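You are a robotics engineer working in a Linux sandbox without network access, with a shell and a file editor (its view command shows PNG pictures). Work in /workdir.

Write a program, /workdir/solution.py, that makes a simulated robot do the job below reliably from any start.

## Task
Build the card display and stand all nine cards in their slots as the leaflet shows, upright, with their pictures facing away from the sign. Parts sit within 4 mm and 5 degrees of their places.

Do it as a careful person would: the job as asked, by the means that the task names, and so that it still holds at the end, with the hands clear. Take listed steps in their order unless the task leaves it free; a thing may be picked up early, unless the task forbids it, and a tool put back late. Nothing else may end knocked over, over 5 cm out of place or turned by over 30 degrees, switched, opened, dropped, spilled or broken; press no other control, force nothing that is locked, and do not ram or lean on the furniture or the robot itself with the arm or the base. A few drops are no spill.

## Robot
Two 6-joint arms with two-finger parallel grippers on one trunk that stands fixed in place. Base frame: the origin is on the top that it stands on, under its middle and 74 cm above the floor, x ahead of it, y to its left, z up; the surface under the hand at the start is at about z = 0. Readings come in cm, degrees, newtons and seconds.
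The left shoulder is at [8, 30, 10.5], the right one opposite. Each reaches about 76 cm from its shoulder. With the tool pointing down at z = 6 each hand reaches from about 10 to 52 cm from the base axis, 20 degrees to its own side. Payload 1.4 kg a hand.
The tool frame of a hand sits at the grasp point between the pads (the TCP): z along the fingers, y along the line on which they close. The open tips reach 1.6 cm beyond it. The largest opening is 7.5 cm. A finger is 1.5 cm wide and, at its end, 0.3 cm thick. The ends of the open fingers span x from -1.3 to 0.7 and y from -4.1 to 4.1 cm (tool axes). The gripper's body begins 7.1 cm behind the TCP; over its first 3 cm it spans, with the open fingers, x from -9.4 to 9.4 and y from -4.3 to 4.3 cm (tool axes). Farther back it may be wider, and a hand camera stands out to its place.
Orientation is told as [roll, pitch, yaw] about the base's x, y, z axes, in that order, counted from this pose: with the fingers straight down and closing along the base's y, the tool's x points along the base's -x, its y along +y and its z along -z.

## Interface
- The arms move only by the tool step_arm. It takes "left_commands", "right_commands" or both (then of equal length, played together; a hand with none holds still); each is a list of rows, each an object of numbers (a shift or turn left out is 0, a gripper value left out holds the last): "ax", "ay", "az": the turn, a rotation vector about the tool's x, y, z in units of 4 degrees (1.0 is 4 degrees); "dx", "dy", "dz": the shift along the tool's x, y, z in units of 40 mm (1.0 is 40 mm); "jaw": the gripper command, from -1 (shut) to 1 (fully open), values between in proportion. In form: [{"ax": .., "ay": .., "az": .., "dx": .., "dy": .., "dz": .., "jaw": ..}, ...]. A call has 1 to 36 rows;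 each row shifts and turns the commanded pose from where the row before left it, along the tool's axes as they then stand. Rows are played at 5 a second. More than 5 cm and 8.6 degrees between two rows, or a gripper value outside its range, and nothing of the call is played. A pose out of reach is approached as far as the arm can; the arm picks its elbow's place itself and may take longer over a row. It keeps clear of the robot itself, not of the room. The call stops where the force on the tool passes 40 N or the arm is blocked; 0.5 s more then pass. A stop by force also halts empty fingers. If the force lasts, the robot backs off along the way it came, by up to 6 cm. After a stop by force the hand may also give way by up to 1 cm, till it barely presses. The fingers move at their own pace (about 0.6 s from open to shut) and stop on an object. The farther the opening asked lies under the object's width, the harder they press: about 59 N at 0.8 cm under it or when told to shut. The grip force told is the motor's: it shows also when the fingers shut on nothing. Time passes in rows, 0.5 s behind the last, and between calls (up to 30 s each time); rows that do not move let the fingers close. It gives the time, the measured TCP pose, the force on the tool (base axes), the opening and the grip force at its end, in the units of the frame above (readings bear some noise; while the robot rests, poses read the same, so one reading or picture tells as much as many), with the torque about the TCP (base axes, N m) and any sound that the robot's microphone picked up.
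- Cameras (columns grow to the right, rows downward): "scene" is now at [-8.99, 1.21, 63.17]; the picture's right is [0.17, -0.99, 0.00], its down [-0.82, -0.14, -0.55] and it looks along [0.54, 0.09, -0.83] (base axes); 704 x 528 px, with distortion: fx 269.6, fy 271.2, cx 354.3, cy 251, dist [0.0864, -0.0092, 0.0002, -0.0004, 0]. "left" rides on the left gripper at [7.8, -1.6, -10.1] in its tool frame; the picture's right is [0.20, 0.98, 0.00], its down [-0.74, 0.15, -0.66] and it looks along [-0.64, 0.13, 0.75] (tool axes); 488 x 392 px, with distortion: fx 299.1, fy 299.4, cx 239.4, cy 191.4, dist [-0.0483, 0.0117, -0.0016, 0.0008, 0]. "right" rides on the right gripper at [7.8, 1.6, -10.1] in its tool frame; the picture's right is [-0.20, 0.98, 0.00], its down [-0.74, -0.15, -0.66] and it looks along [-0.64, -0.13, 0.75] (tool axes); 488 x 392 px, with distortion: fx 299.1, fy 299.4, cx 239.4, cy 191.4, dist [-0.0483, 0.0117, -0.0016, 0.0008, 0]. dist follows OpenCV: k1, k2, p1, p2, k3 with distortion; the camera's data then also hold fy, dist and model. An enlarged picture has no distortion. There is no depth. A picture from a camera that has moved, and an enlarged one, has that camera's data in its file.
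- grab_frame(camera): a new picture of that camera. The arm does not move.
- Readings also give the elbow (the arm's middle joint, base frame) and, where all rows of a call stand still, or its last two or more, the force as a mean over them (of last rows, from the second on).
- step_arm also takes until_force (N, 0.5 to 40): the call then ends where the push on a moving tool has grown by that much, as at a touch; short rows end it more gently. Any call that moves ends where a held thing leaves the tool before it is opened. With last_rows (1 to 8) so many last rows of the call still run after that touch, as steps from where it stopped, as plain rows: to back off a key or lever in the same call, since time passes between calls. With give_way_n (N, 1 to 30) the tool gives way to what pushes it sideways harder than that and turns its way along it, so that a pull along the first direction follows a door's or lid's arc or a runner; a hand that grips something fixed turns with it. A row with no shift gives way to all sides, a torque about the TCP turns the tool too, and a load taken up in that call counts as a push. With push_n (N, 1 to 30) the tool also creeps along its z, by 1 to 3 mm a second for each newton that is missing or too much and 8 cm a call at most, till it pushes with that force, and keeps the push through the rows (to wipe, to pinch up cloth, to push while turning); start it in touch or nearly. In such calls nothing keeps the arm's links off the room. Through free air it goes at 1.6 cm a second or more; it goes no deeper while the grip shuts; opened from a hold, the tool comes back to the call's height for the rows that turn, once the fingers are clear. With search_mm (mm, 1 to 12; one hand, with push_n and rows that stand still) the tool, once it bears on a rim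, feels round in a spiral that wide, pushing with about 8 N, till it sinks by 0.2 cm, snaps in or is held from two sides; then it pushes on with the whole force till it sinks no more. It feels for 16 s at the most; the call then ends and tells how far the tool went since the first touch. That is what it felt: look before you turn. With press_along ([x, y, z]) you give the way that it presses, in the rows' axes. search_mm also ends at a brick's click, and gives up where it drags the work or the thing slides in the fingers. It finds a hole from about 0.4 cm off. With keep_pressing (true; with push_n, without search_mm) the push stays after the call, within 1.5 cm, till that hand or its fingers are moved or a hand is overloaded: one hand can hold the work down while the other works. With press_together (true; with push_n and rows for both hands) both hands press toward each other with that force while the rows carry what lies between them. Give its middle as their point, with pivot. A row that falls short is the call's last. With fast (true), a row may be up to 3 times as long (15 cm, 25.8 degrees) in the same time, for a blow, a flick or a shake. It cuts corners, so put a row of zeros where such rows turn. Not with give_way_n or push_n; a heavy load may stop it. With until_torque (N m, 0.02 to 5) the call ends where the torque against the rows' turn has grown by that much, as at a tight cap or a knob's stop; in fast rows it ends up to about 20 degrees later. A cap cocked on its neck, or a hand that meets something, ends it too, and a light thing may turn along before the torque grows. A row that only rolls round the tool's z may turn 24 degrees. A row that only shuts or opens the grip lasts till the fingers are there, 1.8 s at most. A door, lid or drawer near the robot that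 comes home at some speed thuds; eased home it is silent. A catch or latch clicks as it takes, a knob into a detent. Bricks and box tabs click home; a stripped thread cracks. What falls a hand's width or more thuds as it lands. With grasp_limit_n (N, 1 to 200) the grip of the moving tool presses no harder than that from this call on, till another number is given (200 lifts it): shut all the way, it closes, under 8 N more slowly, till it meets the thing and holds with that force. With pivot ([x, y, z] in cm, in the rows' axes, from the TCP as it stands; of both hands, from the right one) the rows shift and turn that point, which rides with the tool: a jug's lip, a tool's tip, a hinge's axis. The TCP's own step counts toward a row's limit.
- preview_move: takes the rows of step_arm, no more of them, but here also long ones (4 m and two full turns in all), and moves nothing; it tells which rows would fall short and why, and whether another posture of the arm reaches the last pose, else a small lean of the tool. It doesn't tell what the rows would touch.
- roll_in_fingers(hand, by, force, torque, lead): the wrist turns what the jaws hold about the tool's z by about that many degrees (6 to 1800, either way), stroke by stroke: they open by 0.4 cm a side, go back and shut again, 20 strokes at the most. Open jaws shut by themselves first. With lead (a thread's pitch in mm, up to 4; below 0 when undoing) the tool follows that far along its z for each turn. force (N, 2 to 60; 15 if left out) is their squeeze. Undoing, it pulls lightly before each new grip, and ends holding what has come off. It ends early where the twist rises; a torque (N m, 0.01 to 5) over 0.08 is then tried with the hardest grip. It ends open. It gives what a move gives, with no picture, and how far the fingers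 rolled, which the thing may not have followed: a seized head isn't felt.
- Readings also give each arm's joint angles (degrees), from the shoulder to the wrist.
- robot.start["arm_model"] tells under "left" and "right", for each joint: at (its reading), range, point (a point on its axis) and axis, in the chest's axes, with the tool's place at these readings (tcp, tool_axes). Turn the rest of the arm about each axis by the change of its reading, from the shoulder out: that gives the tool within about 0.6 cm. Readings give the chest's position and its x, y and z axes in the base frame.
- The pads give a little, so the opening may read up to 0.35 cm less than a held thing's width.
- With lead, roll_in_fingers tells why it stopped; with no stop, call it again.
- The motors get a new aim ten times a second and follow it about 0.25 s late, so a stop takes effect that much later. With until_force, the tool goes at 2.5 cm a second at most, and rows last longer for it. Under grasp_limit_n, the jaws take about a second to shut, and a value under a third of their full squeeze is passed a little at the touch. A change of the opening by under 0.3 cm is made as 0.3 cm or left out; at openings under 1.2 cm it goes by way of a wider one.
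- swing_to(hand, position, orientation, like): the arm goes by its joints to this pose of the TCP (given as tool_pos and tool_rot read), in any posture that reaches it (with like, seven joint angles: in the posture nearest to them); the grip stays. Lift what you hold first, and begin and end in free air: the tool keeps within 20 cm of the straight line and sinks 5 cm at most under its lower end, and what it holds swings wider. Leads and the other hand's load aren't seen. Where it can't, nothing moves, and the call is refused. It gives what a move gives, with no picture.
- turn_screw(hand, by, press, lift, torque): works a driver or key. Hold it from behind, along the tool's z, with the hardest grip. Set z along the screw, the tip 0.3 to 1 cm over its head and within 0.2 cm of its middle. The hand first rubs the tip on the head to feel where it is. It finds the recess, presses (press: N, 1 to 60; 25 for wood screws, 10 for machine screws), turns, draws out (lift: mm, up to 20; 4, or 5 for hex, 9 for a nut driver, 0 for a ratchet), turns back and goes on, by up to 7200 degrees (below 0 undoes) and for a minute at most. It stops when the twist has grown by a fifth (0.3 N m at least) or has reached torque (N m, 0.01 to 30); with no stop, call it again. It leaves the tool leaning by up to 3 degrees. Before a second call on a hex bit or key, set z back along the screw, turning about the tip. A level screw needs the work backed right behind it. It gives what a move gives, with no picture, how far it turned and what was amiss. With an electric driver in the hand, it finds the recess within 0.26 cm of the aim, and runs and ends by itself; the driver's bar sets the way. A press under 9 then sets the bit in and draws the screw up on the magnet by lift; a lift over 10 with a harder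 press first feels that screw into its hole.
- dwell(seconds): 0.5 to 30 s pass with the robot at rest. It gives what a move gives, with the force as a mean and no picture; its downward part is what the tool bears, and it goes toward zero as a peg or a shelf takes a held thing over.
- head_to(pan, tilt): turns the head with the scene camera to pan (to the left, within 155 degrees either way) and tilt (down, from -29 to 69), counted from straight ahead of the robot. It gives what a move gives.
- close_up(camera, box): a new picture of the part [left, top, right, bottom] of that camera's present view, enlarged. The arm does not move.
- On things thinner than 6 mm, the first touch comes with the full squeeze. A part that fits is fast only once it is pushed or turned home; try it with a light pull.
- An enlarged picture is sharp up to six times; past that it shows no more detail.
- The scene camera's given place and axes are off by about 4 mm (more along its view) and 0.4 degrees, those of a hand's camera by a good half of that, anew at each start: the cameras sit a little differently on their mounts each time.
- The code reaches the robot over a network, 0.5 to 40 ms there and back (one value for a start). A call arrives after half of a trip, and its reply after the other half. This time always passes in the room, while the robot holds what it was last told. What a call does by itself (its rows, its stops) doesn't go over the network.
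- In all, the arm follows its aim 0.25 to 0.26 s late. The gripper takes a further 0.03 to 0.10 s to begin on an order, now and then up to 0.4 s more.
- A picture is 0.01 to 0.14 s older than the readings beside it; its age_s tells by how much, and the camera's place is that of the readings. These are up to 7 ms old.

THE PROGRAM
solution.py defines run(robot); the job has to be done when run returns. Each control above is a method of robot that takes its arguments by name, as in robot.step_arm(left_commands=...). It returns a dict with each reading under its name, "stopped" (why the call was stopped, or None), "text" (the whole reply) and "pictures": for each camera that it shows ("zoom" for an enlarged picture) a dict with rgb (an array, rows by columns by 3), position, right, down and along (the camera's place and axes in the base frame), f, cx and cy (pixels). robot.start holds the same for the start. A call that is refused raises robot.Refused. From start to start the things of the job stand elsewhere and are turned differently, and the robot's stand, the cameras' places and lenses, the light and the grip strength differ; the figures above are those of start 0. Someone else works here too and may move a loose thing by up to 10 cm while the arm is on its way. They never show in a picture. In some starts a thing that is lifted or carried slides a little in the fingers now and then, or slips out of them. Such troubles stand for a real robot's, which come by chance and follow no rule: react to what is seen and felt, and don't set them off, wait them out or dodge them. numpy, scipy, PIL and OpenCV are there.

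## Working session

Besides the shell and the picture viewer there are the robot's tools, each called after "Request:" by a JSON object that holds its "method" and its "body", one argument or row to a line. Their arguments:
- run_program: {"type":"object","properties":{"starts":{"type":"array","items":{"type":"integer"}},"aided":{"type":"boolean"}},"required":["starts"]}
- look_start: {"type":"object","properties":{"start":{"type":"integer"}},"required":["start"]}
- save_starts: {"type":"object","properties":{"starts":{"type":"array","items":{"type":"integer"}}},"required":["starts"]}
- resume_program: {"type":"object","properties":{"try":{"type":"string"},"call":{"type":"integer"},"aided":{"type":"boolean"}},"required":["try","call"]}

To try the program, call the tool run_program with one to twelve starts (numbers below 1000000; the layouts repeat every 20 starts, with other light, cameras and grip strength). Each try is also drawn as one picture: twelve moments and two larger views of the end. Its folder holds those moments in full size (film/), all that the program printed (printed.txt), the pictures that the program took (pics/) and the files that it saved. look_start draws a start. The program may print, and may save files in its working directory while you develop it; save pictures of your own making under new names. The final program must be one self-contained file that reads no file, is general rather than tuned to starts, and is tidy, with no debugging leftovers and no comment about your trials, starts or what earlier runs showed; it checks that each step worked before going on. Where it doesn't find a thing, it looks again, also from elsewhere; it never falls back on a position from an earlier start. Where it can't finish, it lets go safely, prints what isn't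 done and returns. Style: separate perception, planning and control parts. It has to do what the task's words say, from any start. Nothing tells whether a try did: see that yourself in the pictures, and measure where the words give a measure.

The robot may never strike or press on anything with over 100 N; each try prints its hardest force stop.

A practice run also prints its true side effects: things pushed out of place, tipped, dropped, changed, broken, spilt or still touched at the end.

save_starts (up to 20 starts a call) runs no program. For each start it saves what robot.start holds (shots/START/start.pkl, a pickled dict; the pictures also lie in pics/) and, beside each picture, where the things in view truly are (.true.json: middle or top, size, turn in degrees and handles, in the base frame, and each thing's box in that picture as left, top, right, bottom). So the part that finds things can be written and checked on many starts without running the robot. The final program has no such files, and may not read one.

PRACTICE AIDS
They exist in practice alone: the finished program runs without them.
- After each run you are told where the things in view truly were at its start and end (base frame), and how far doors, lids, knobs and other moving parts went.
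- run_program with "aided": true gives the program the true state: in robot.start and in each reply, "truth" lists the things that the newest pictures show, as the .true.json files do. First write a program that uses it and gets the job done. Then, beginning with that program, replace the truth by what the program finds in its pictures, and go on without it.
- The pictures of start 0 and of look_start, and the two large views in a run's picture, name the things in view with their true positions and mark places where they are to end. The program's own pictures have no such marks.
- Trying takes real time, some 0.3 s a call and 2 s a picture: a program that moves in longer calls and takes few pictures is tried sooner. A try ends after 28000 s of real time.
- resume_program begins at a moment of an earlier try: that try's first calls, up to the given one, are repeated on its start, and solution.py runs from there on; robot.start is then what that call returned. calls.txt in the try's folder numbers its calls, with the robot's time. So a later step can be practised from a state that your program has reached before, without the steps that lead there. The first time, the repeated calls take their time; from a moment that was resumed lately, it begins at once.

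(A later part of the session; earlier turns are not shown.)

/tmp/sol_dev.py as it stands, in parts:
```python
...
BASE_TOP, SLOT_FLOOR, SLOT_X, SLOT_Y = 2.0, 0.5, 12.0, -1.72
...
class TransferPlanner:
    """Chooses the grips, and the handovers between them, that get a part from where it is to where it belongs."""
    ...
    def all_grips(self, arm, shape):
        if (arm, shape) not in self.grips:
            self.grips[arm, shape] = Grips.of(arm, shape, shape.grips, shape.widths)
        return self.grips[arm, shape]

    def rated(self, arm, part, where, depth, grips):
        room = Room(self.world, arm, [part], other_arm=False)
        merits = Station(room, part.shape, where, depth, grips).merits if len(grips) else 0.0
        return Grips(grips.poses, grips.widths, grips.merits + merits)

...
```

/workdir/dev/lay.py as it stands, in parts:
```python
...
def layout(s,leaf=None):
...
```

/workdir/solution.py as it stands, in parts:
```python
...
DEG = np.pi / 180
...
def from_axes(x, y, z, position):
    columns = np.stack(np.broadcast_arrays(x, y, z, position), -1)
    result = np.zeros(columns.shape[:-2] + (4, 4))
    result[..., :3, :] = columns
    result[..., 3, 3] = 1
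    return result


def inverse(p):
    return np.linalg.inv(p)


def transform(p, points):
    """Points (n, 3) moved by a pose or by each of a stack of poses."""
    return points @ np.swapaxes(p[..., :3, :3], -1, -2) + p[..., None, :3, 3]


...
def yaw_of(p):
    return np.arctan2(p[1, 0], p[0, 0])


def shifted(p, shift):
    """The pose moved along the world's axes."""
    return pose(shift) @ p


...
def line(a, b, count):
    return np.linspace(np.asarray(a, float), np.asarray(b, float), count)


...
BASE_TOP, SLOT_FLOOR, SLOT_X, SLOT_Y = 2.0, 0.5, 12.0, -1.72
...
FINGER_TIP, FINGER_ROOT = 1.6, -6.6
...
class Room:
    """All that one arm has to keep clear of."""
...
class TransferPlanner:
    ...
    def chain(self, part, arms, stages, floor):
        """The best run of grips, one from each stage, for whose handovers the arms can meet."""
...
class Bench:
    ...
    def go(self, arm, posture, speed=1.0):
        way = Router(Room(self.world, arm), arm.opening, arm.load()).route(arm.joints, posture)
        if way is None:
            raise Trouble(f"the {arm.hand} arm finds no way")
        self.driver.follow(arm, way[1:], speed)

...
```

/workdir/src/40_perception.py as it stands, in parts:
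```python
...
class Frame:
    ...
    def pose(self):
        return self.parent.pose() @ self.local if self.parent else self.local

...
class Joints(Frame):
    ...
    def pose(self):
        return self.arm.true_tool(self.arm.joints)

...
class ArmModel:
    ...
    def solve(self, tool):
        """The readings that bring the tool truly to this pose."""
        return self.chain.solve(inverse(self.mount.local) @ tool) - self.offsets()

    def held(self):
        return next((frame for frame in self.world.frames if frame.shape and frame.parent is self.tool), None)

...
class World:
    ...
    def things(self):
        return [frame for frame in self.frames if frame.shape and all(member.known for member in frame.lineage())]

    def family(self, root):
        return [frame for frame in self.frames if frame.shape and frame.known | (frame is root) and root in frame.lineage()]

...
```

```bash
cd /workdir; cat src/60_control.py src/70_task.py dev/x_common.py dev/x_survey.py dev/lay.py dev/t3.py dev/tools.py dev/show.py
```

```text
# ======================================================================================
# Control
# ======================================================================================

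STIFFNESS = np.array([80, 80, 80, 10, 10, 10]) * DEG           # N m for each degree that a joint is held back
STICTION = np.array([0.3, 0.7, 0.45, 0.5, 0.45, 0.42])         # how far a command leads when a joint breaks away
JOINT_LAG = np.array([0.155, 0.5, 0.33, 0.22, 0.235, 0.21])    # how far friction holds a moving joint back
JOINT_SCATTER = np.array([0.1, 0.2, 0.15, 0.17, 0.17, 0.17])   # how exactly a joint can be set
JOINT_SETS = np.array(list(itertools.product((0, 1), repeat=6)), bool)
ROW_SHIFT, ROW_TURN, MOST_ROWS = 4.0, 4 * DEG, 36
NO_WRENCH = np.zeros(6)


class Trouble(Exception):
    """A step did not work."""


class Stopped(Trouble):
    """The robot ended a move early."""


class Sag:
    """Learns how far an arm's joints come to rest from their commands, friction aside."""

    def __init__(self):
        self.samples, self.weights = np.zeros((0, 3, 6)), np.zeros((0, 6))

    def kinship(self, postures):
        squares = np.sum((postures[..., None, :] - self.samples[:, 0]) ** 2, -1)
        return 0.1 * np.exp(-squares / 10000) + 0.01 * np.exp(-squares / 200)

    def note(self, posture, miss, moved):
        self.samples = np.concatenate([self.samples[-150:], [[posture, miss, np.where(moved, 0.2, 3.0) ** 2]]])
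        postures, misses, variances = self.samples.transpose(1, 0, 2)
        kinship = self.kinship(postures)
        self.weights = np.transpose([np.linalg.solve(kinship + np.diag(variance), miss)
                                     for variance, miss in zip(variances.T, misses.T)])

    def at(self, postures):
        return self.kinship(postures) @ self.weights


class Driver:
    """Sends the arms through postures, and keeps the world's model up with the readings."""

    def __init__(self, robot, world):
        self.robot, self.world = robot, world
        self.commands = {arm: arm.joints for arm in world.arms.values()}
        self.sags = {arm: Sag() for arm in world.arms.values()}

    def note(self, reply):
        for hand, arm in self.world.arms.items():
            arm.moved_to(arm.chain.solve(read_pose(reply[hand + "_tool_pos"], reply[hand + "_tool_rot"])))
            arm.opening = max(reply[hand + "_width"], 0.0)
        return reply

    def picture(self, arm, box=None):
        if box is None:
            picture = self.robot.grab_frame(camera=arm.hand)["pictures"][arm.hand]
        else:
            picture = self.robot.close_up(camera=arm.hand, box=box)["pictures"]["zoom"]
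        arm.moved_to(arm.chain.solve(camera_pose(picture) @ inverse(arm.given_camera)))
        return picture

    def lead(self, arm, postures, wrench=NO_WRENCH):
        """How far commands have to lead for the tool to bear its load, and to press with this torque and force."""
        wrench, part = np.broadcast_to(wrench, np.shape(postures)), arm.held()
        if part:
            lever = arm.chain.tool(postures)[..., :3, :3] @ transform(part.local, part.shape.middle[None])[0] / 100
            wrench = wrench + part.shape.weight * np.concatenate([np.cross(lever, Z), 0 * lever + Z], -1)
        torques = np.einsum("...ij,...i->...j", arm.chain.rates(postures), wrench * [1, 1, 1, 0.01, 0.01, 0.01]) / DEG
        return self.sags[arm].at(postures) + torques / STIFFNESS

    def wrench(self, arm):
        """The torque and force that the tool presses with, by how far the joints are held back."""
        torques = (self.commands[arm] - arm.joints - self.lead(arm, arm.joints)) * STIFFNESS
        return np.linalg.solve(arm.chain.rates(arm.joints).T / DEG, torques) * [1, 1, 1, 100, 100, 100]

    def play(self, arm, commands, opening=None, **options):
        """One row for each of these joint commands, or more where a step is too long for a row."""
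        path = [self.commands[arm]]
        for command in commands:
            step = inverse(arm.chain.tool(path[-1])) @ arm.chain.tool(command)
            length = max(np.linalg.norm(step[:3, 3]) / 4.6, np.linalg.norm(turn_of(step)) / (8.2 * DEG))
            path += list(line(path[-1], command, 2 if length < 1 else 3 + int(length))[1:])
        for first in range(0, len(path) - 1, MOST_ROWS):
            some = np.array(path[first:first + MOST_ROWS + 1])
            tools = arm.chain.tool(some)
            steps = inverse(tools[:-1]) @ tools[1:]
            rows = [dict(zip(("dx", "dy", "dz", "ax", "ay", "az"), map(float, row)))
                    for row in np.c_[steps[:, :3, 3] / ROW_SHIFT, turn_of(steps) / ROW_TURN]]
            if opening is not None:
                rows[0]["jaw"] = float(np.clip(2 * opening / OPEN - 1, -1, 1))
            reply = self.note(self.robot.step_arm(**{arm.hand + "_commands": rows}, **options))
            self.commands[arm] = arm.joints if reply["stopped"] else some[-1]
            if reply["stopped"]:
                raise Stopped(f"the {arm.hand} arm was stopped: {reply['stopped']}")

    def anchor(self, arm):
        """In free air: name the pose outright, so that the rows that follow start from a known command."""
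        tool = arm.chain.tool(arm.joints)
        self.commands[arm] = arm.joints
        self.note(self.robot.swing_to(hand=arm.hand, position=tool[:3, 3].tolist(),
                                      orientation=pose_angles(tool).tolist()))

    def set_fingers(self, arm, opening, **options):
        self.play(arm, [self.commands[arm]], opening, **options)

    def glide(self, arm, postures, wrench=NO_WRENCH, opening=None):
        """Through postures that lie close together, one a row, leading each joint by its friction."""
        postures = np.asarray(postures)
        heading = np.clip(np.diff(np.vstack([arm.joints, postures]), axis=0) / 0.08, -1, 1)
        self.play(arm, postures + self.lead(arm, postures, wrench) + JOINT_LAG * heading, opening)

    def follow(self, arm, way, speed=1.0, opening=None):
        """Through free air along straight joint moves, slowing down at each corner."""
        postures = [arm.joints]
        for corner in way:
            start = postures[-1]
            tools = arm.chain.tool(line(start, corner, 21))
            steps = inverse(tools[:-1]) @ tools[1:]
            pace = max(np.linalg.norm(steps[:, :3, 3], axis=1).max() / 3.0,
                       np.linalg.norm(turn_of(steps), axis=1).max() / (5.3 * DEG))
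            share = np.linspace(0, 1, 3 + int(20 * pace / speed))[1:, None]
            postures += list(start + (corner - start) * share * share * (3 - 2 * share))
        postures, last_leg = np.array(postures[1:] + postures[-1:]), postures[-1] - start
        commands = postures + self.lead(arm, postures)
        commands[-2:] += JOINT_LAG * np.clip(last_leg, -1, 1)
        self.play(arm, commands, opening)
        miss = postures[-1] - arm.joints
        if np.abs(miss).max() < 2.0:
            self.sags[arm].note(arm.joints, self.sags[arm].at(arm.joints) + miss, np.abs(last_leg) > 2.0)

    def settle(self, arm, tool, frame, tolerances, tries=10):
        """Nudge the joints until a frame that rides with the tool is as near its goal as the tolerances ask."""
        goal, habit = arm.solve(tool), np.zeros(6)
        to_frame = adjoint(inverse(pose(-tool[:3, 3]) @ frame))
        rates = to_frame @ arm.chain.rates(goal + arm.offsets()) / tolerances[:, None]
        for _ in range(tries):
            miss = rates @ (goal - arm.joints)
            if miss @ miss < 1:
                return True
            steps = [np.linalg.solve((rates * chosen).T @ (rates * chosen) + np.eye(6), (rates * chosen).T @ miss)
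                     for chosen in JOINT_SETS[1:]]
            costs = [np.sum((miss - rates @ step) ** 2) + 0.5 * np.sum((rates * chosen * JOINT_SCATTER) ** 2)
                     for step, chosen in zip(steps, JOINT_SETS[1:])]
            step, chosen = steps[np.argmin(costs)], JOINT_SETS[1 + np.argmin(costs)]
            target = arm.joints + step
            rest = target + self.lead(arm, target) + habit
            self.play(arm, [rest + 1.3 * STICTION * np.sign(step) * chosen, rest, rest])
            habit += 0.3 * np.clip(target - arm.joints, -0.6, 0.6)
        return False


# ======================================================================================
# The task
# ======================================================================================

RAISED = np.array([0.0, -15.0, 80.0, 40.0, 90.0, 0.0])       # well above everything on the table
TALLEST = 27.0
SCAN_POINTS = sorted(itertools.product((45, 65, 25), (-12, -42, 18)), key=lambda p: abs(p[0] - 45) + abs(p[1] + 12))


class Bench:
    """The things on the table, and the looking that keeps them known."""

    def __init__(self, robot):
        self.world = world = World(robot.start)
        self.driver = Driver(robot, world)
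        self.left, self.right = world.arms["left"], world.arms["right"]
        self.random = np.random.default_rng(0)
        self.base, self.white_tray, self.green_tray, self.leaflet = self.roots = [
            world.add(name, None, np.eye(4), np.zeros(6), shape)
            for name, shape in (("base", base_shape()), ("white tray", white_tray_shape()),
                                ("green tray", green_tray_shape()), ("leaflet", leaflet_shape()))]
        for root in self.roots:
            root.known = False
        held, lying = spread(0.5, 0.4, 0.04, 0.02), spread(0.05, 0.5, 0.15, 0.02)
        self.sides = [world.add("side", self.white_tray, pose((*place, TRAY_FLOOR)), held, side_shape())
                      for place in SIDE_HOLDERS]
        self.posts = [world.add("post", self.white_tray, pose((*place, TRAY_FLOOR)), held, post_shape())
                      for place in POST_HOLDERS]
        self.cards = [world.add(paint + " card", self.white_tray, pose((*place, CARD_HOLDER_FLOOR)), held, card_shape(paint))
                      for place, paint in zip(CARD_HOLDERS, PACKED_CARDS)]
        for parts, depth in ((self.sides, HOLDER_TOP - TRAY_FLOOR), (self.posts, POST_HOLDER_TOP - TRAY_FLOOR),
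                             (self.cards, HOLDER_TOP - CARD_HOLDER_FLOOR)):
            for part in parts:
                part.depth = depth
        self.shelves = [world.add("shelf", self.green_tray, pose((0, y, TRAY_FLOOR)), lying, shelf_shape())
                        for y in SHELF_PLACES]
        self.sign = world.add("sign", self.green_tray, pose((0, SIGN_PLACE, TRAY_FLOOR)), lying, sign_shape())

    def other(self, arm):
        return self.left if arm is self.right else self.right

    def go(self, arm, posture, speed=1.0):
        way = Router(Room(self.world, arm), arm.opening, arm.load()).route(arm.joints, posture)
        if way is None:
            raise Trouble(f"the {arm.hand} arm finds no way")
        self.driver.follow(arm, way[1:], speed)

    def look(self, arm, box=None):
        """Take a picture, and fit all that is known to it."""
        view = View(self.world, arm, self.driver.picture(arm, box))
        fits = {root: fit_view(self.world, view, self.world.family(root)) for root in self.roots[:3] if root.known}
        return view, fits

    def look_from_above(self, arm, point):
        options = viewpoints(Room(self.world, arm), np.r_[point, 2.0], (32, 55), self.random, 40, TALLEST)
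        if not len(options):
            return None
        back = unit((arm.true_tool(options) @ arm.camera.local)[:, :3, 3] - np.r_[point, 2.0])
        self.go(arm, options[np.argmax(back[:, 2] - 0.002 * np.linalg.norm((options - arm.joints) * LEVERS, axis=1)
                                       + self.random.uniform(0, 0.15, len(options)))])
        return self.look(arm)[0]

    def survey(self):
        """Raise the arms, then find the base, the trays and the leaflet from high above."""
        for arm in self.world.arms.values():
            self.driver.follow(arm, [RAISED])
            self.driver.anchor(arm)
        for arm in (self.right, self.left, self.right):
            for point in SCAN_POINTS:
                view = self.look_from_above(arm, point)
                for root in self.roots:
                    if view and not root.known and (root is self.base or self.base.known):
                        locate(self.world, view, root)
                if all(root.known for root in self.roots):
                    return
            self.go(arm, RAISED)
        raise Trouble("not found: " + ", ".join(root.name for root in self.roots if not root.known))

    def look_for(self, arm, point, matter, distances, things=None, ceiling=0.0, room=None):
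        """Go where a picture tells most about what matters."""
        options = viewpoints(room or Room(self.world, arm), point, distances, self.random, 14, ceiling)
        gains = [gain_of_view(self.world, arm, option, things or self.world.things(), matter)
                 - 0.002 * np.linalg.norm((option - arm.joints) * LEVERS) for option in options]
        if gains:
            self.go(arm, options[np.argmax(gains)])
        return bool(gains)

    def calibrate(self, arm, points):
        """Learn the errors of the arm's readings from pictures out of many postures."""
        every = np.eye(len(self.world.covariance))
        matter = np.vstack([every[arm.zeros.unknowns] / 0.05, every[arm.mount.unknowns] / spread(0.03, 0.03, 0.03, 0.03)[:, None],
                            every[arm.camera.unknowns] / spread(0.03, 0.03, 0.02, 0.02)[:, None]])
        for count, point in enumerate(points):
            if self.look_for(arm, point, matter, (18, 50), ceiling=(TALLEST, 22, 14, 8)[min(count, 3)]):
                self.look(arm)


import pickle, time, os, sys
np.set_printoptions(precision=2, suppress=True, linewidth=220)
_log=open('log.txt','w',buffering=1) if os.path.basename(os.path.dirname(os.getcwd()))=='runs' else sys.stdout
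def say(*a): print(*a,file=_log)
def overlay(world,view,things=None,s=1.5):
    im=cv2.resize(np.clip(view.rgb[:,:,::-1],0,255).astype(np.uint8),None,fx=s,fy=s,interpolation=cv2.INTER_CUBIC)
    things=things or world.things()
    if not things: return im
    sm=Samples(world,view,things,4.0)
    if len(sm.rows)==0: return im
    off,st=sm.candidates(2.0);f=(st*(np.abs(off)<1)).max(1)
    for p,k,w in zip(sm.pixels,f,sm.weight):
        cv2.circle(im,tuple(np.rint(((p+.5)*s-.5)*8).astype(int)),6,(0,255,0) if k>.4 else (0,255,255) if k>.2 else (255,0,255) if w>.4 else (255,160,0),-1,cv2.LINE_AA,3)
    return im
def state_of(b):
    w=b.world
    return dict(frames=[(f.name,w.frames.index(f.parent) if f.parent else None,f.local.copy(),f.known) for f in w.frames],cov=w.covariance.copy(),depths=[f.depth for f in w.frames],sags={h:(b.driver.sags[a].samples,b.driver.sags[a].weights) for h,a in w.arms.items()},
                arms={h:(a.joints.copy(),a.opening,a.balance.copy(),b.driver.commands[a].copy(),a.given_camera) for h,a in w.arms.items()})
def set_state(b,s):
    w=b.world
    for f,(n,p,l,k) in zip(w.frames,s['frames']): f.name,f.parent,f.local,f.known=n,(None if p is None else w.frames[p]),l,k
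    w.covariance=s['cov'].copy()
    for f,d in zip(w.frames,s.get('depths',[])): f.depth=d
    for h,v in s.get('sags',{}).items(): g=b.driver.sags[w.arms[h]]; g.samples,g.weights=v
    for h,a in w.arms.items(): a.joints,a.opening,a.balance,b.driver.commands[a],a.given_camera=s['arms'][h]
class Counted:
    def __init__(s,robot): s._r,s.n,s.start,s.Refused=robot,0,robot.start,robot.Refused
    def __getattr__(s,name):
        def call(**k):
            r=getattr(s._r,name)(**k); s.n+=1; return r
        return call
_look=Bench.look
def look(self,arm,*a,**k):
    os.makedirs('looks',exist_ok=True)
    pic=self.driver.picture; keep={}
    def picture(*a,**k):
        p=pic(*a,**k); keep['p']=p; keep['s']=state_of(self); return p
    self.driver.picture=picture
    r=_look(self,arm,*a,**k); self.driver.picture=pic
    n=self.driver.robot.n
    p=dict(keep['p']); p['rgb']=cv2.imencode('.png',p['rgb'])[1]
    s1=state_of(self); s1['cov']=None; keep['s']['cov']=keep['s']['cov'].astype(np.float32)
    pickle.dump((arm.hand,keep['s'],s1,p),open('looks/%03d.pkl'%n,'wb'))
    say('  [%d] look'%n,arm.hand,' '.join('%s %d/%.2f%s'%(g.name,f.total,f.overall,'' if f.good else 'X') for g,f in r[1].items() if f.total>5))
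    return r
Bench.look=look
def checkpoint(b,name):
    pickle.dump((b.driver.robot.n,state_of(b)),open('cp_%s.pkl'%name,'wb')); say('checkpoint',name,b.driver.robot.n)
def begin(robot,resume=None):
    robot=Counted(robot)
    if resume:
        run,name=resume
        robot.start=pickle.load(open(f'/workdir/runs/{run}/start.pkl','rb'))
    pickle.dump(robot.start,open('start.pkl','wb'))
    b=Bench(robot)
    if resume:
        robot.n,s=pickle.load(open(f'/workdir/runs/{run}/cp_{name}.pkl','rb')); set_state(b,s)
    return b
def report(b):
    say([(g.name,g.local[:2,3],round(yaw_of(g.local)/DEG,1)) for g in b.roots])
    for a in b.world.arms.values(): say(a.hand,a.zeros.local,a.mount.local[:3,3],turn_of(a.mount.local)/DEG,(inverse(a.given_camera)@a.camera.local)[:3,3],np.sqrt(np.diag(b.world.covariance))[a.camera.unknowns][3:])


def run(robot):
    b=begin(robot); b.survey(); report(b)
    at=lambda f,*p:transform(f.pose(),np.array([p or (0,0,0)],float))[0]
    b.calibrate(b.right,[at(f) for f in (b.base,b.green_tray,b.base,b.white_tray,b.base,b.green_tray,b.base,b.base)]); b.go(b.right,RAISED)
    b.calibrate(b.left,[at(f) for f in (b.base,b.base,b.white_tray,b.base,b.green_tray,b.white_tray,b.base,b.base)])
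    report(b)
    arm=b.left; point=at(b.leaflet,0,5,9)
    o=viewpoints(Room(b.world,arm),point,(35,70),b.random,200)
    if len(o):
        back=unit((arm.true_tool(o)@arm.camera.local)[:,:3,3]-point)
        b.go(arm,o[np.argmax(back@unit(b.leaflet.pose()[:3,:3]@np.array([0,-1,.7])))])
        u,v=arm.lens.project(transform(inverse(arm.camera.pose()),point[None]))[0]
        w,h=244/2,196/2; u=np.clip(u,w,488-w); v=np.clip(v,h,392-h)
        b.look(arm,[int(u-w),int(v-h),int(u+w),int(v+h)])
    b.go(b.left,RAISED); checkpoint(b,'cal')
    for a in (b.left,b.right):
        g=b.driver.sags[a]; say(a.hand,'sag sd',g.samples[:,1].std(0),'res',(g.samples[:,1]-g.at(g.samples[:,0])).std(0))
    say('cpu',time.process_time())
from tools import *
def truth(s):
    T={}
    for c in('scene','left','right'):
        for t in json.load(open(f'/workdir/shots/{s}/pics/000_{c}.true.json'))['things']:
            T[(t['name'],tuple(t['centre']))]=t
    return lambda n:[pose([*t['centre'][:2],0],[0,0,t['yaw']*DEG]) for k,t in sorted(T.items()) if k[0]==n]
LEAF={0:(48.2,-46,129.3),1:(55.4,-47.6,128.4),2:(41.3,-39.8,144.6),3:(50.1,-46,144.3),4:(51,-50,139.5),5:(45.1,-44,142),6:(54.6,-49.3,140.5),7:(50.9,-42.3,133.5),8:(50.8,-44.4,126.2),9:(45.9,-44.6,135)}
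def layout(s,leaf=None):
    leaf=leaf or LEAF.get(s,(50,-47,143))
    d=pickle.load(open(f'/workdir/shots/{s}/start.pkl','rb'));g=truth(s)
    w=World(d);sp=spread(.05,.5,.1,.02)
    base=w.add('base',None,g('display base')[0],sp,base_shape())
    tray=w.add('tray',None,g('red tree card')[0],sp,white_tray_shape())
    P={}
    for (x,y),c in zip(CARD_HOLDERS,PACKED_CARDS): P[c]=w.add(c,tray,pose([x,y,.7]),sp,card_shape(c))
    for k,(x,y) in enumerate(SIDE_HOLDERS): P['side%d'%k]=w.add('side',tray,pose([x,y,.5]),sp,side_shape())
    for k,(x,y) in enumerate(POST_HOLDERS): P['post%d'%k]=w.add('post',tray,pose([x,y,.5]),sp,post_shape())
    mat=w.add('mat',None,g('card shelf')[1],sp,green_tray_shape())
    for k,y in enumerate(SHELF_PLACES): P['shelf%d'%k]=w.add('shelf',mat,pose([0,y,.5]),sp,shelf_shape())
    P['sign']=w.add('sign',mat,pose([0,SIGN_PLACE,.5]),sp,sign_shape())
    for n,f in P.items(): f.depth=1.25 if n[:4]=='side' else 2.95 if n[:4]=='post' else 0 if n[:4] in('shel','sign') else 1.05
    w.add('leaflet',None,pose([*leaf[:2],0],[0,0,leaf[2]*DEG]),sp,leaflet_shape())
    return w,base,tray,mat,P
def steps():
    S=[('side0',pose([-12,SLOT_Y,.5]),2,2.5),('side1',pose([12,SLOT_Y,.5]),2,2.5)]
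    S+=[('shelf%d'%k,pose([0,SLOT_Y+(k-1)*4.5,.5+STEP_TOPS[k]]),1.5,3) for k in range(3)]
    S+=[('post%d'%k,pose([(2*k-1)*8.5,7.6,2]),3.6,3.6) for k in range(2)]
    S+=[('sign',pose([0,7.6,19.5]),1.5,3)]
    for r in (2,1,0):
        for c in range(3): S.append((LEAFLET[r][c],pose([(c-1)*7.3,SLOT_Y+(r-1)*4.5,.5+STEP_TOPS[r]+.4]),1.8,1.8))
    return S
from lay import *
def lean(g): return np.degrees(np.arctan2(g[0,2]+g[1,2],-g[2,2]))
def whole(s,basepose=None,verbose=True,only=None,leaf=None):
    w,base,tray,mat,P=layout(s,leaf)
    if basepose is not None: base.local=pose([*basepose[:2],0],basepose[2]*DEG*Z)
    if verbose: print('layout',s,np.round(yaw_of(base.local)/DEG),base.local[:2,3])
    tp=TransferPlanner(w,np.random.default_rng(0)); free=list(P.values()); out=[]
    for n,f in P.items():
        if n in PACKED_CARDS: f.name=n+' card'
    for group in leaflet_steps():
        group=sorted(group,key=lambda p:-np.linalg.norm((base.pose()@p.local)[:2,3]-(8,-30)))
        for pl in group:
            t=time.time(); c=[f for f in free if f.name==pl.kind]
            if pl.kind=='shelf': c=c[:1]
            if only and pl.kind not in only and pl.name not in only: part=c[0]
            else:
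                res=[tp.plan(f,aim_for(pl,base),pl.depth) for f in c]; k=int(np.argmax([r[0] for r in res])); part=c[k]; m,legs=res[k]; out.append((m,len(legs or [])))
                if verbose: print('%-13s %5.2f'%(pl.name,m),' > '.join('%s %s %.0f'%(l.arm.hand[0],l.grip[:3,3].round(1).tolist(),lean(l.grip)) for l in legs or []),'%.1fs'%(time.time()-t))
            free.remove(part); part.parent,part.local=base,pl.local; pl.part=part
    return out
if __name__=='__main__':
    a=list(map(float,sys.argv[1:])); whole(int(a[0]),a[1:] or None)
import sys,json,glob,pickle,os,time
_src=''.join(open(f).read() for f in sorted(glob.glob('/workdir/src/[0-9]*.py'))+['/workdir/dev/x_common.py'])
open('/tmp/sol_dev.py','w').write(_src); sys.path.insert(0,'/tmp')
from sol_dev import *
import sol_dev
def load(f):
    c=json.load(open(f.replace('.png','.json')))
    c={k:(np.array(v) if isinstance(v,list) else v) for k,v in c.items()}
    c['rgb']=cv2.imread(f)[:,:,::-1].copy(); return c
def grid(ims,out='/workdir/view/a.png',cols=2):
    h=max(i.shape[0] for i in ims);w=max(i.shape[1] for i in ims);cols=min(cols,len(ims));rows=(len(ims)+cols-1)//cols
    S=np.zeros((rows*h,cols*w,3),np.uint8)
    for k,i in enumerate(ims):
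        r,c=divmod(k,cols);S[r*h:r*h+i.shape[0],c*w:c*w+i.shape[1]]=i
    cv2.imwrite(out,S)
def rundir(r): return sorted(glob.glob(f'/workdir/runs/{r}*'))[-1]
class Dummy:
    Refused=Exception
    def __init__(s,start): s.start=start
def bench_of(run): return Bench(Dummy(pickle.load(open(rundir(run)+'/start.pkl','rb'))))
def load_look(run,n,after=True,b=None):
    b=b or bench_of(run)
    hand,s0,s1,p=pickle.load(open(rundir(run)+'/looks/%03d.pkl'%n,'rb'))
    s0['cov']=s0['cov'].astype(float); s1['cov']=s0['cov']; set_state(b,s1 if after else s0)
    p['rgb']=cv2.imdecode(p['rgb'],1); a=b.world.arms[hand]
    return b,a,View(b.world,a,p)
def looks_of(run): return sorted(int(os.path.basename(f)[:-4]) for f in glob.glob(rundir(run)+'/looks/*.pkl'))
def raw(v,s=1): return cv2.resize(np.clip(v.rgb[:,:,::-1],0,255).astype(np.uint8),None,fx=s,fy=s,interpolation=cv2.INTER_CUBIC)
def rectify(v,frame,xr,yr,s=30,step=1):
    xs=np.arange(xr[0]*s,xr[1]*s)/s;ys=np.arange(yr[1]*s,yr[0]*s,-1)/s
    P=np.stack(np.broadcast_arrays(xs[None],ys[:,None],0),-1).reshape(-1,3)
    px=v.project(transform(inverse(v.camera.pose())@frame,P)).reshape(len(ys),len(xs),2)
    im=np.clip(v.colours(px)[:,:,::-1],0,255).astype(np.uint8).copy();im[~v.inside(px,0)]=0
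    for x in np.arange(np.ceil(xr[0]/step)*step,xr[1],step):
        u=int(round((x-xr[0])*s));cv2.putText(im,'%g'%x,(u-5,10),0,.33,(255,255,0),1)
        for y in np.arange(np.ceil(yr[0]/step)*step,yr[1],step):
            w=int(round((yr[1]-y)*s));cv2.circle(im,(u,w),1,(255,0,0),-1);cv2.putText(im,'%g'%y,(0,w+4),0,.33,(255,255,0),1)
    return im
from tools import *
run,cols,s=sys.argv[1],int(sys.argv[2]),float(sys.argv[3]);ims=[];b=bench_of(run)
for n in sys.argv[4:]:
    _,a,v=load_look(run,int(n.rstrip('rb')),not n.endswith('b'),b)
    im=raw(v,s) if n.endswith('r') else overlay(b.world,v,s=s);cv2.putText(im,n+a.hand[0],(4,16),0,.55,(0,255,255),2);ims.append(im)
grid(ims,cols=cols)
```

```bash
cd /workdir/dev; python3 show.py 024 3 1 60 73 75; cat ../runs/024_start7/printed.txt | head
```

```text
(no output)
```

View /workdir/view/a.png

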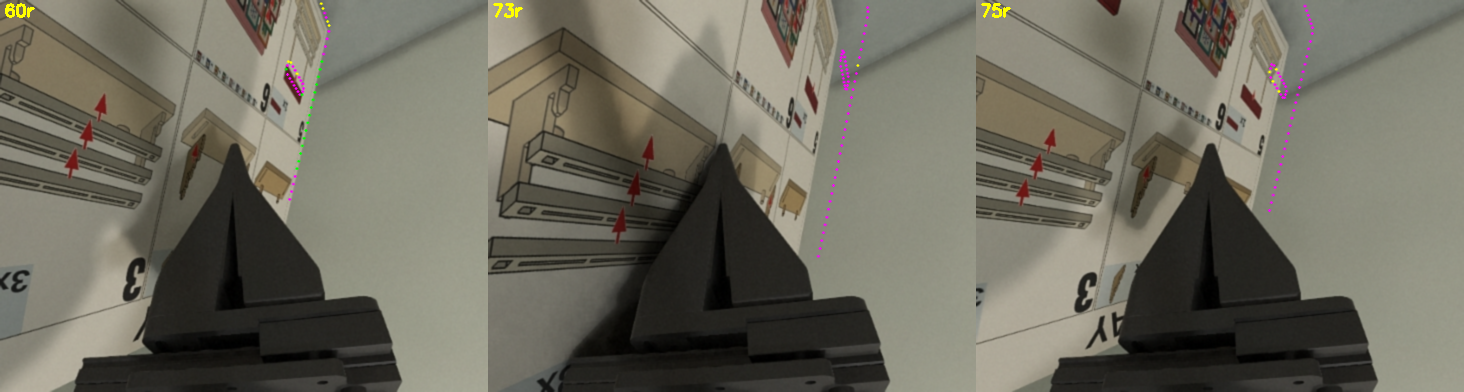

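View /workdir/runs/024_start7/film.png

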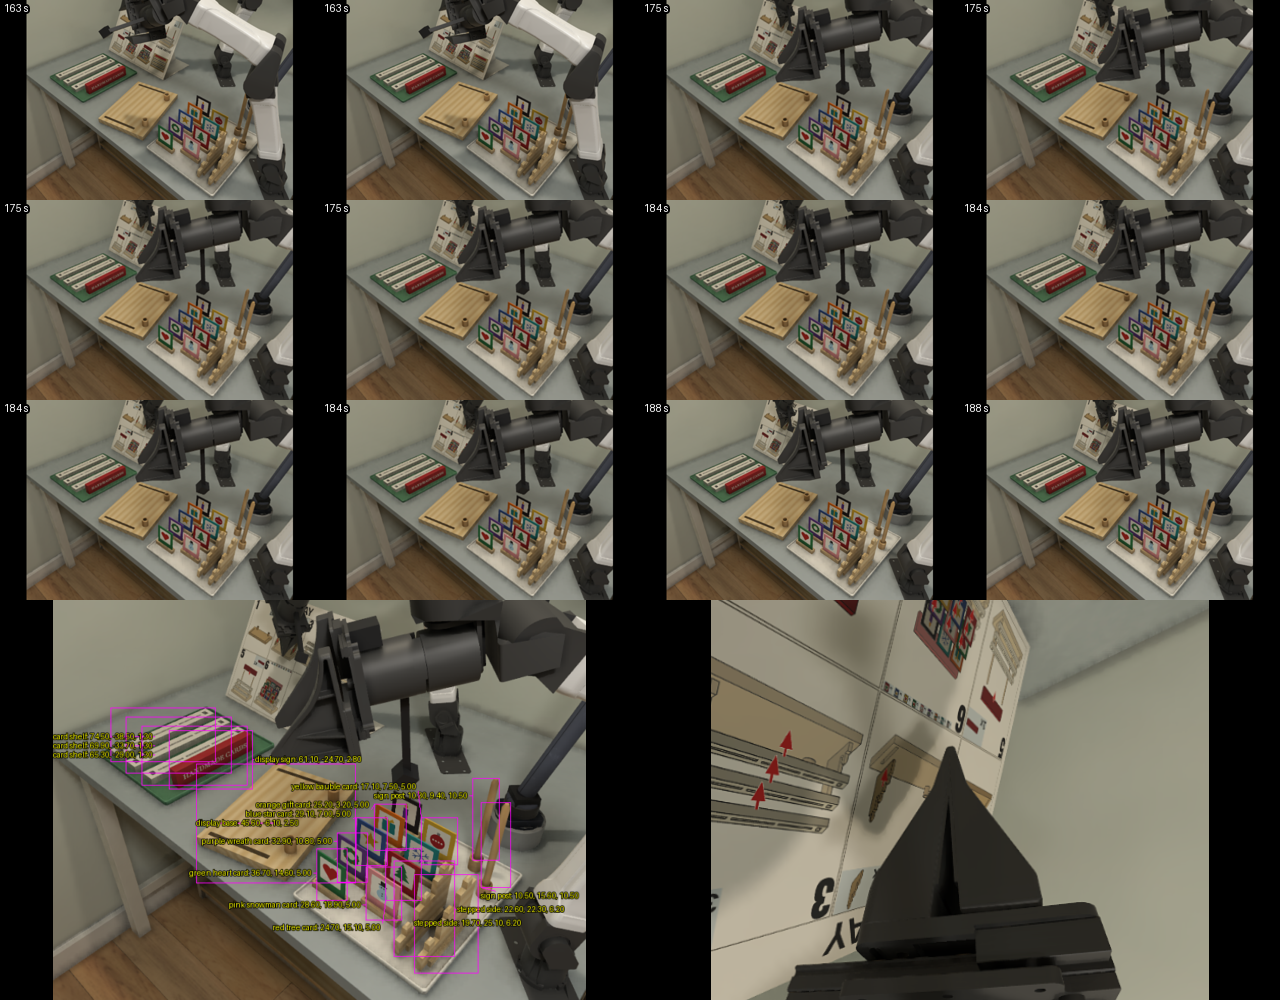

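```bash
cd /workdir; cat dev/build.py
cat > dev/build.py <<'E'
import glob,sys,re
final=sys.argv[1:2]==['final']
files=sorted(glob.glob('/workdir/src/[0-9]*.py'))+([] if final else ['/workdir/dev/'+f for f in sys.argv[1:]])
text=''.join(open(f).read() for f in files)
if final: text=''.join(l for l in text.splitlines(True) if not l.rstrip().endswith('# dbg'))
open('/workdir/solution.py','w').write(text)
compile(text,'solution.py','exec')
E
cat > src/55_sliding.py <<'E'


WORK_DISTANCE, WORK_BEARING, WORK_TURN = 36.0, 21 * DEG, 30 * DEG     # where the right arm reaches every place
WALL_X, WALL_WIDTH, WALL_OPENING, WALL_DEPTH = 13.24, 1.52, 2.05, 1.1    # the base's wall outside a slot


def flat_poses(rows, height=0.0):
    """Poses from rows of x, y and yaw."""
    cosine, sine = np.cos(rows[..., 2:]), np.sin(rows[..., 2:])
    return from_axes(cosine * X + sine * Y, cosine * Y - sine * X, Z, rows * (1, 1, 0) + height * Z)


def flat_row(p):
    return np.r_[p[:2, 3], yaw_of(p)]


def footprint_gaps(poses, shape, things):
    """How far a shape at each of these poses is from the things, seen from above; below zero where they overlap."""
    half, gaps = np.ptp(shape.skin, axis=0)[:2] / 2, np.full(poses.shape[:-2], 50.0)
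    for thing in things:
        frame = flat_poses(flat_row(thing.pose()))
        outline = transform(inverse(frame) @ thing.pose(), thing.shape.skin)
        other = np.ptp(outline, axis=0)[:2] / 2
        relative = inverse(frame @ pose((outline.min(0) + outline.max(0)) / 2)) @ poses
        turn, shift = relative[..., :2, :2], relative[..., :2, 3]
        apart = np.maximum(np.abs(shift) - other - np.abs(turn) @ half,
                           np.abs(np.einsum("...ij,...i->...j", turn, shift)) - half - other @ np.abs(turn))
        gaps = np.minimum(gaps, apart.max(-1))
    return gaps


def awkwardness(rows, arm):
    """How far these places of the base are from the one that suits the arm best."""
    x, y = np.moveaxis(rows[..., :2] - arm.chain.foot[:2], -1, 0)
    bearing = np.arctan2(y, x)
    turn = (rows[..., 2] - bearing - WORK_TURN + np.pi) % (2 * np.pi) - np.pi
    return ((np.hypot(x, y) - WORK_DISTANCE) / 2) ** 2 + ((bearing - WORK_BEARING) / 0.12) ** 2 + (turn / 0.12) ** 2


def base_way(world, base, arm, random):
    """Poses through which to slide the base to where the arm can build on it, and how much better that place is."""
    start = flat_row(base.pose())
    others = [root for root in world.roots() if root is not base]
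    share = np.linspace(0, 1, 41)[:, None]
    blend = np.array([1, 4, 6, 4, 1]) * share ** np.arange(5) * (1 - share) ** np.arange(4, -1, -1)

    def place_costs(rows, gaps):
        return awkwardness(rows, arm) + 2 * np.maximum(1.0 - gaps, 0) ** 2

    def costs(controls):
        ways = blend @ controls
        gaps = footprint_gaps(flat_poses(ways), base.shape, others)
        steps = np.linalg.norm(np.diff(ways, axis=1) * (1, 1, 14), axis=-1)
        return (place_costs(ways[:, -1], gaps[:, -1]) + 0.05 * np.sqrt(len(share) * (steps ** 2).sum(1))
                + 0.15 * (np.maximum(1.0 - gaps[:, 1:], 0) ** 2 * steps).sum(1))

    goal = arm.chain.foot[:2] + WORK_DISTANCE * np.array([np.cos(WORK_BEARING), np.sin(WORK_BEARING)])
    turn = (WORK_BEARING + WORK_TURN - start[2]) % (2 * np.pi)
    options = []
    for way_round in (turn, turn - 2 * np.pi):
        mean, scatter = line(start, np.r_[goal, start[2] + way_round], 5), np.outer((0, 1, 1, 1, 0.5), (5, 5, 0.25))
        for _ in range(25):
            tries = mean + scatter * random.standard_normal((300, 5, 3))
            best = tries[np.argsort(costs(tries))[:25]]
            mean, scatter = best.mean(0), 0.5 * (scatter + best.std(0))
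        options.append(mean)
    way = blend @ options[np.argmin(costs(np.array(options)))]
    before, after = place_costs(way[[0, -1]], footprint_gaps(flat_poses(way[[0, -1]]), base.shape, others))
    return flat_poses(way), before - after


def wall_stroke(world, base, way):
    """The arm and the pinch on a wall of the base that go farthest along the way, and how far they go."""
    grips = np.array([pose((side * WALL_X, y, BASE_TOP - WALL_DEPTH), lean * DEG * X) @ pose(turn=yaw * DEG * Z)
                      @ from_axes(-X, Y, -Z, FINGER_TIP * Z)
                      for side in (-1, 1) for y in (-6, -2, 2) for lean in (-12, 0, 12) for yaw in (-90, 90)])
    options = []
    for arm in world.arms.values():
        room = Room(world, arm, world.family(base), other_arm=False)
        postures = arm.solve(way[:, None] @ grips)
        slack = np.minimum(arm.chain.slack(postures), arm.chain.slack(arm.solve(shifted(way[:, None] @ grips, 3 * Z))))
        fine = np.cumprod(slack > 6, 0).astype(bool)
        fine[fine] = room.gaps(postures[fine], WALL_OPENING) > 0.3
        fine = np.cumprod(fine, 0).astype(bool)
        merits = fine.sum(0) + 0.2 * np.where(fine, slack, 25).min(0).clip(0, 25) * fine[0] + 4 * grips[:, 2, 2] ** 2
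        options.append((merits.max(), fine.sum(0)[merits.argmax()], arm, grips[merits.argmax()]))
    _, count, arm, grip = max(options, key=lambda option: option[0])
    return arm, grip, way[:count]
E
python3 - <<'E'
import re
p='/workdir/src/40_perception.py'; s=open(p).read()
s=s.replace('''    def family(self, root):''','''    def roots(self):
        """The things that stand on the table or are held."""
        return [thing for thing in self.things() if not (thing.parent and thing.parent.shape)]

    def family(self, root):''')
open(p,'w').write(s)
E
cat > dev/t16.py <<'E'
from lay import *
for s in range(10):
    w,base,tray,mat,P=layout(s); R=w.arms['right']; rnd=np.random.default_rng(0); t=time.time()
    print(s,flat_row(base.pose())/[1,1,DEG])
    for k in range(5):
        way,gain=base_way(w,base,R,rnd)
        if gain<1: break
        g=[footprint_gaps(way,base.shape,[r]).min() for r in w.roots() if r is not base]
        arm,grip,part=wall_stroke(w,base,way)
        print('   gain %.1f'%gain,flat_row(way[-1])/[1,1,DEG],'awk %.1f'%awkwardness(flat_row(way[-1]),R),np.round(g,1),arm.hand,grip[:3,3],len(part),'%.1fs'%(time.time()-t))
        if len(part)<2: break
        base.local=part[-1]
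E
cd dev; python3 t16.py
```

```text
import glob,sys
files=sorted(glob.glob('/workdir/src/[0-9]*.py'))
extra=sys.argv[1:]
s=''.join(open(f).read() for f in files+extra).rstrip()+'\n'
open('/workdir/solution.py','w').write(s)
0 [  45.8   -7.  -123. ]
   gain 688.6 [ 39.38 -14.7   55.18] awk 0.4 [1.  1.7 0.9] right [13.24 -6.33  2.47] 24 0.8s
   gain 128.1 [ 39.38 -14.7   55.17] awk 0.4 [1.1 2.1 0.9] right [-13.24  -2.     2.5 ] 34 1.6s
   gain 4.6 [ 39.38 -14.71  55.16] awk 0.4 [5.6 7.9 0.9] right [-13.24  -2.     2.5 ] 41 2.3s
1 [ 43.4  -8.4 133. ]
   gain 127.2 [ 38.98 -15.73  52.89] awk 0.1 [-0.1 -0.1  1. ] right [-13.24   2.33   2.47] 41 0.7s
2 [ 42.  -10.4 139. ]
   gain 144.4 [ 39.62 -16.92  51.29] awk 0.0 [-0.1 -0.1  3.1] right [-13.24   2.33   2.47] 41 0.9s
3 [ 43.7  -9.5 136. ]
   gain 140.1 [ 39.59 -16.9   51.55] awk 0.0 [-0. -0.  3.] right [-13.24   2.33   2.47] 41 0.7s
4 [45.9 -8.6 25. ]
   gain 45.8 [ 39.65 -16.94  51.04] awk 0.0 [4.2 3.4 4. ] right [-13.24  -6.     2.5 ] 41 0.9s
5 [ 43.1  -9.2 136. ]
   gain 136.7 [ 39.57 -16.89  51.56] awk 0.0 [-0.1 -0.1  3.9] right [-13.24   2.33   2.47] 41 0.7s
6 [ 46.1  -7.5 125. ]
   gain 117.7 [ 39.54 -16.78  51.75] awk 0.0 [0.9 1.  1.8] right [-13.24   2.33   2.47] 41 0.8s
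7 [45.6 -6.1 59. ]
   gain 26.2 [ 38.56 -11.4   61.62] awk 2.3 [1.6 7.4 0.8] right [-13.24   2.     2.5 ] 41 0.8s
8 [ 43.1 -10.7 129. ]
   gain 114.7 [ 38.61 -10.99  63.17] awk 2.7 [0.2 0.2 0.7] right [-13.24   2.33   2.47] 41 0.8s
9 [46.9 -6.6 58. ]
   gain 32.7 [ 39.58 -16.83  51.48] awk 0.0 [4.5 3.1 1.4] right [-13.24  -5.67   2.47] 41 0.8s
```

```bash
cd /workdir/dev; sed -i 's/WORK_TURN = 36.0, 21/WORK_TURN = 37.5, 21/' ../src/55_sliding.py; cat > t15.py <<'E'
from lay import *
for s in range(10):
    w,base,tray,mat,P=layout(s); R=w.arms['right']; rnd=np.random.default_rng(0)
    base.local=base_way(w,base,R,rnd)[0][-1]
    for k,n in enumerate(('side0','side1')): P[n].parent,P[n].local=base,pose([24*k-12,SLOT_Y,.5])
    leaf=w.frames[-1]; tp=TransferPlanner(w,rnd); out=[]
    for m in (.7,.2,-.3,-.8,-9):
        leaf.shape.margin=m
        f=P['shelf0']; g=tp.rated(R,f,f.pose(),0,tp.all_grips(R,f.shape)); out.append('%5.2f(%d)'%(g.merits.max(),np.isfinite(g.merits).sum()))
    k=g.merits.argmax()
    print(s,flat_row(base.local)/[1,1,DEG],f.pose()[:2,3],*out,g.poses[k][:3,3])
E
python3 t15.py
```

```text
0 [ 40.95 -15.54  52.52] [ 66.03 -28.83]  -inf(0)  -inf(0) -2.57(3) -1.78(7) -1.28(60) [-7.    0.    2.25]
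1 [ 40.18 -14.68  53.44] [ 65.38 -25.2 ] -1.08(27) -1.08(28) -1.08(32) -1.08(37) -1.08(44) [0.   0.   2.25]
2 [ 41.   -16.38  51.51] [ 65.16 -25.74] -2.15(5) -1.14(33) -1.08(47) -1.08(48) -1.08(48) [0.   0.   2.25]
3 [ 41.04 -16.38  51.31] [ 63.72 -27.27] -1.08(50) -1.08(51) -1.08(56) -1.08(57) -1.08(65) [0.   0.   2.25]
4 [ 41.03 -16.39  51.05] [ 64.68 -27.4 ] -1.08(48) -1.08(49) -1.08(49) -1.08(50) -1.08(50) [0.   0.   2.25]
5 [ 40.95 -16.22  51.58] [ 63.68 -26.8 ] -1.06(53) -1.06(53) -1.06(55) -1.06(55) -1.06(56) [0.   0.   2.25]
6 [ 40.91 -16.19  51.85] [ 66.24 -28.1 ] -1.08(36) -1.08(37) -1.08(39) -1.08(39) -1.08(42) [0.   0.   2.25]
7 [ 40.25 -12.02  58.88] [ 65.32 -28.95]  -inf(0)  -inf(0) -2.66(1) -1.36(8) -1.08(41) [0.   0.   2.25]
8 [ 39.97 -11.32  60.7 ] [ 63.03 -28.23]  -inf(0)  -inf(0) -2.83(1) -1.08(27) -1.06(59) [0.   0.   2.25]
9 [ 40.96 -16.25  51.54] [ 65.73 -27.03] -1.08(45) -1.08(45) -1.08(46) -1.08(46) -1.08(46) [0.   0.   2.25]
```

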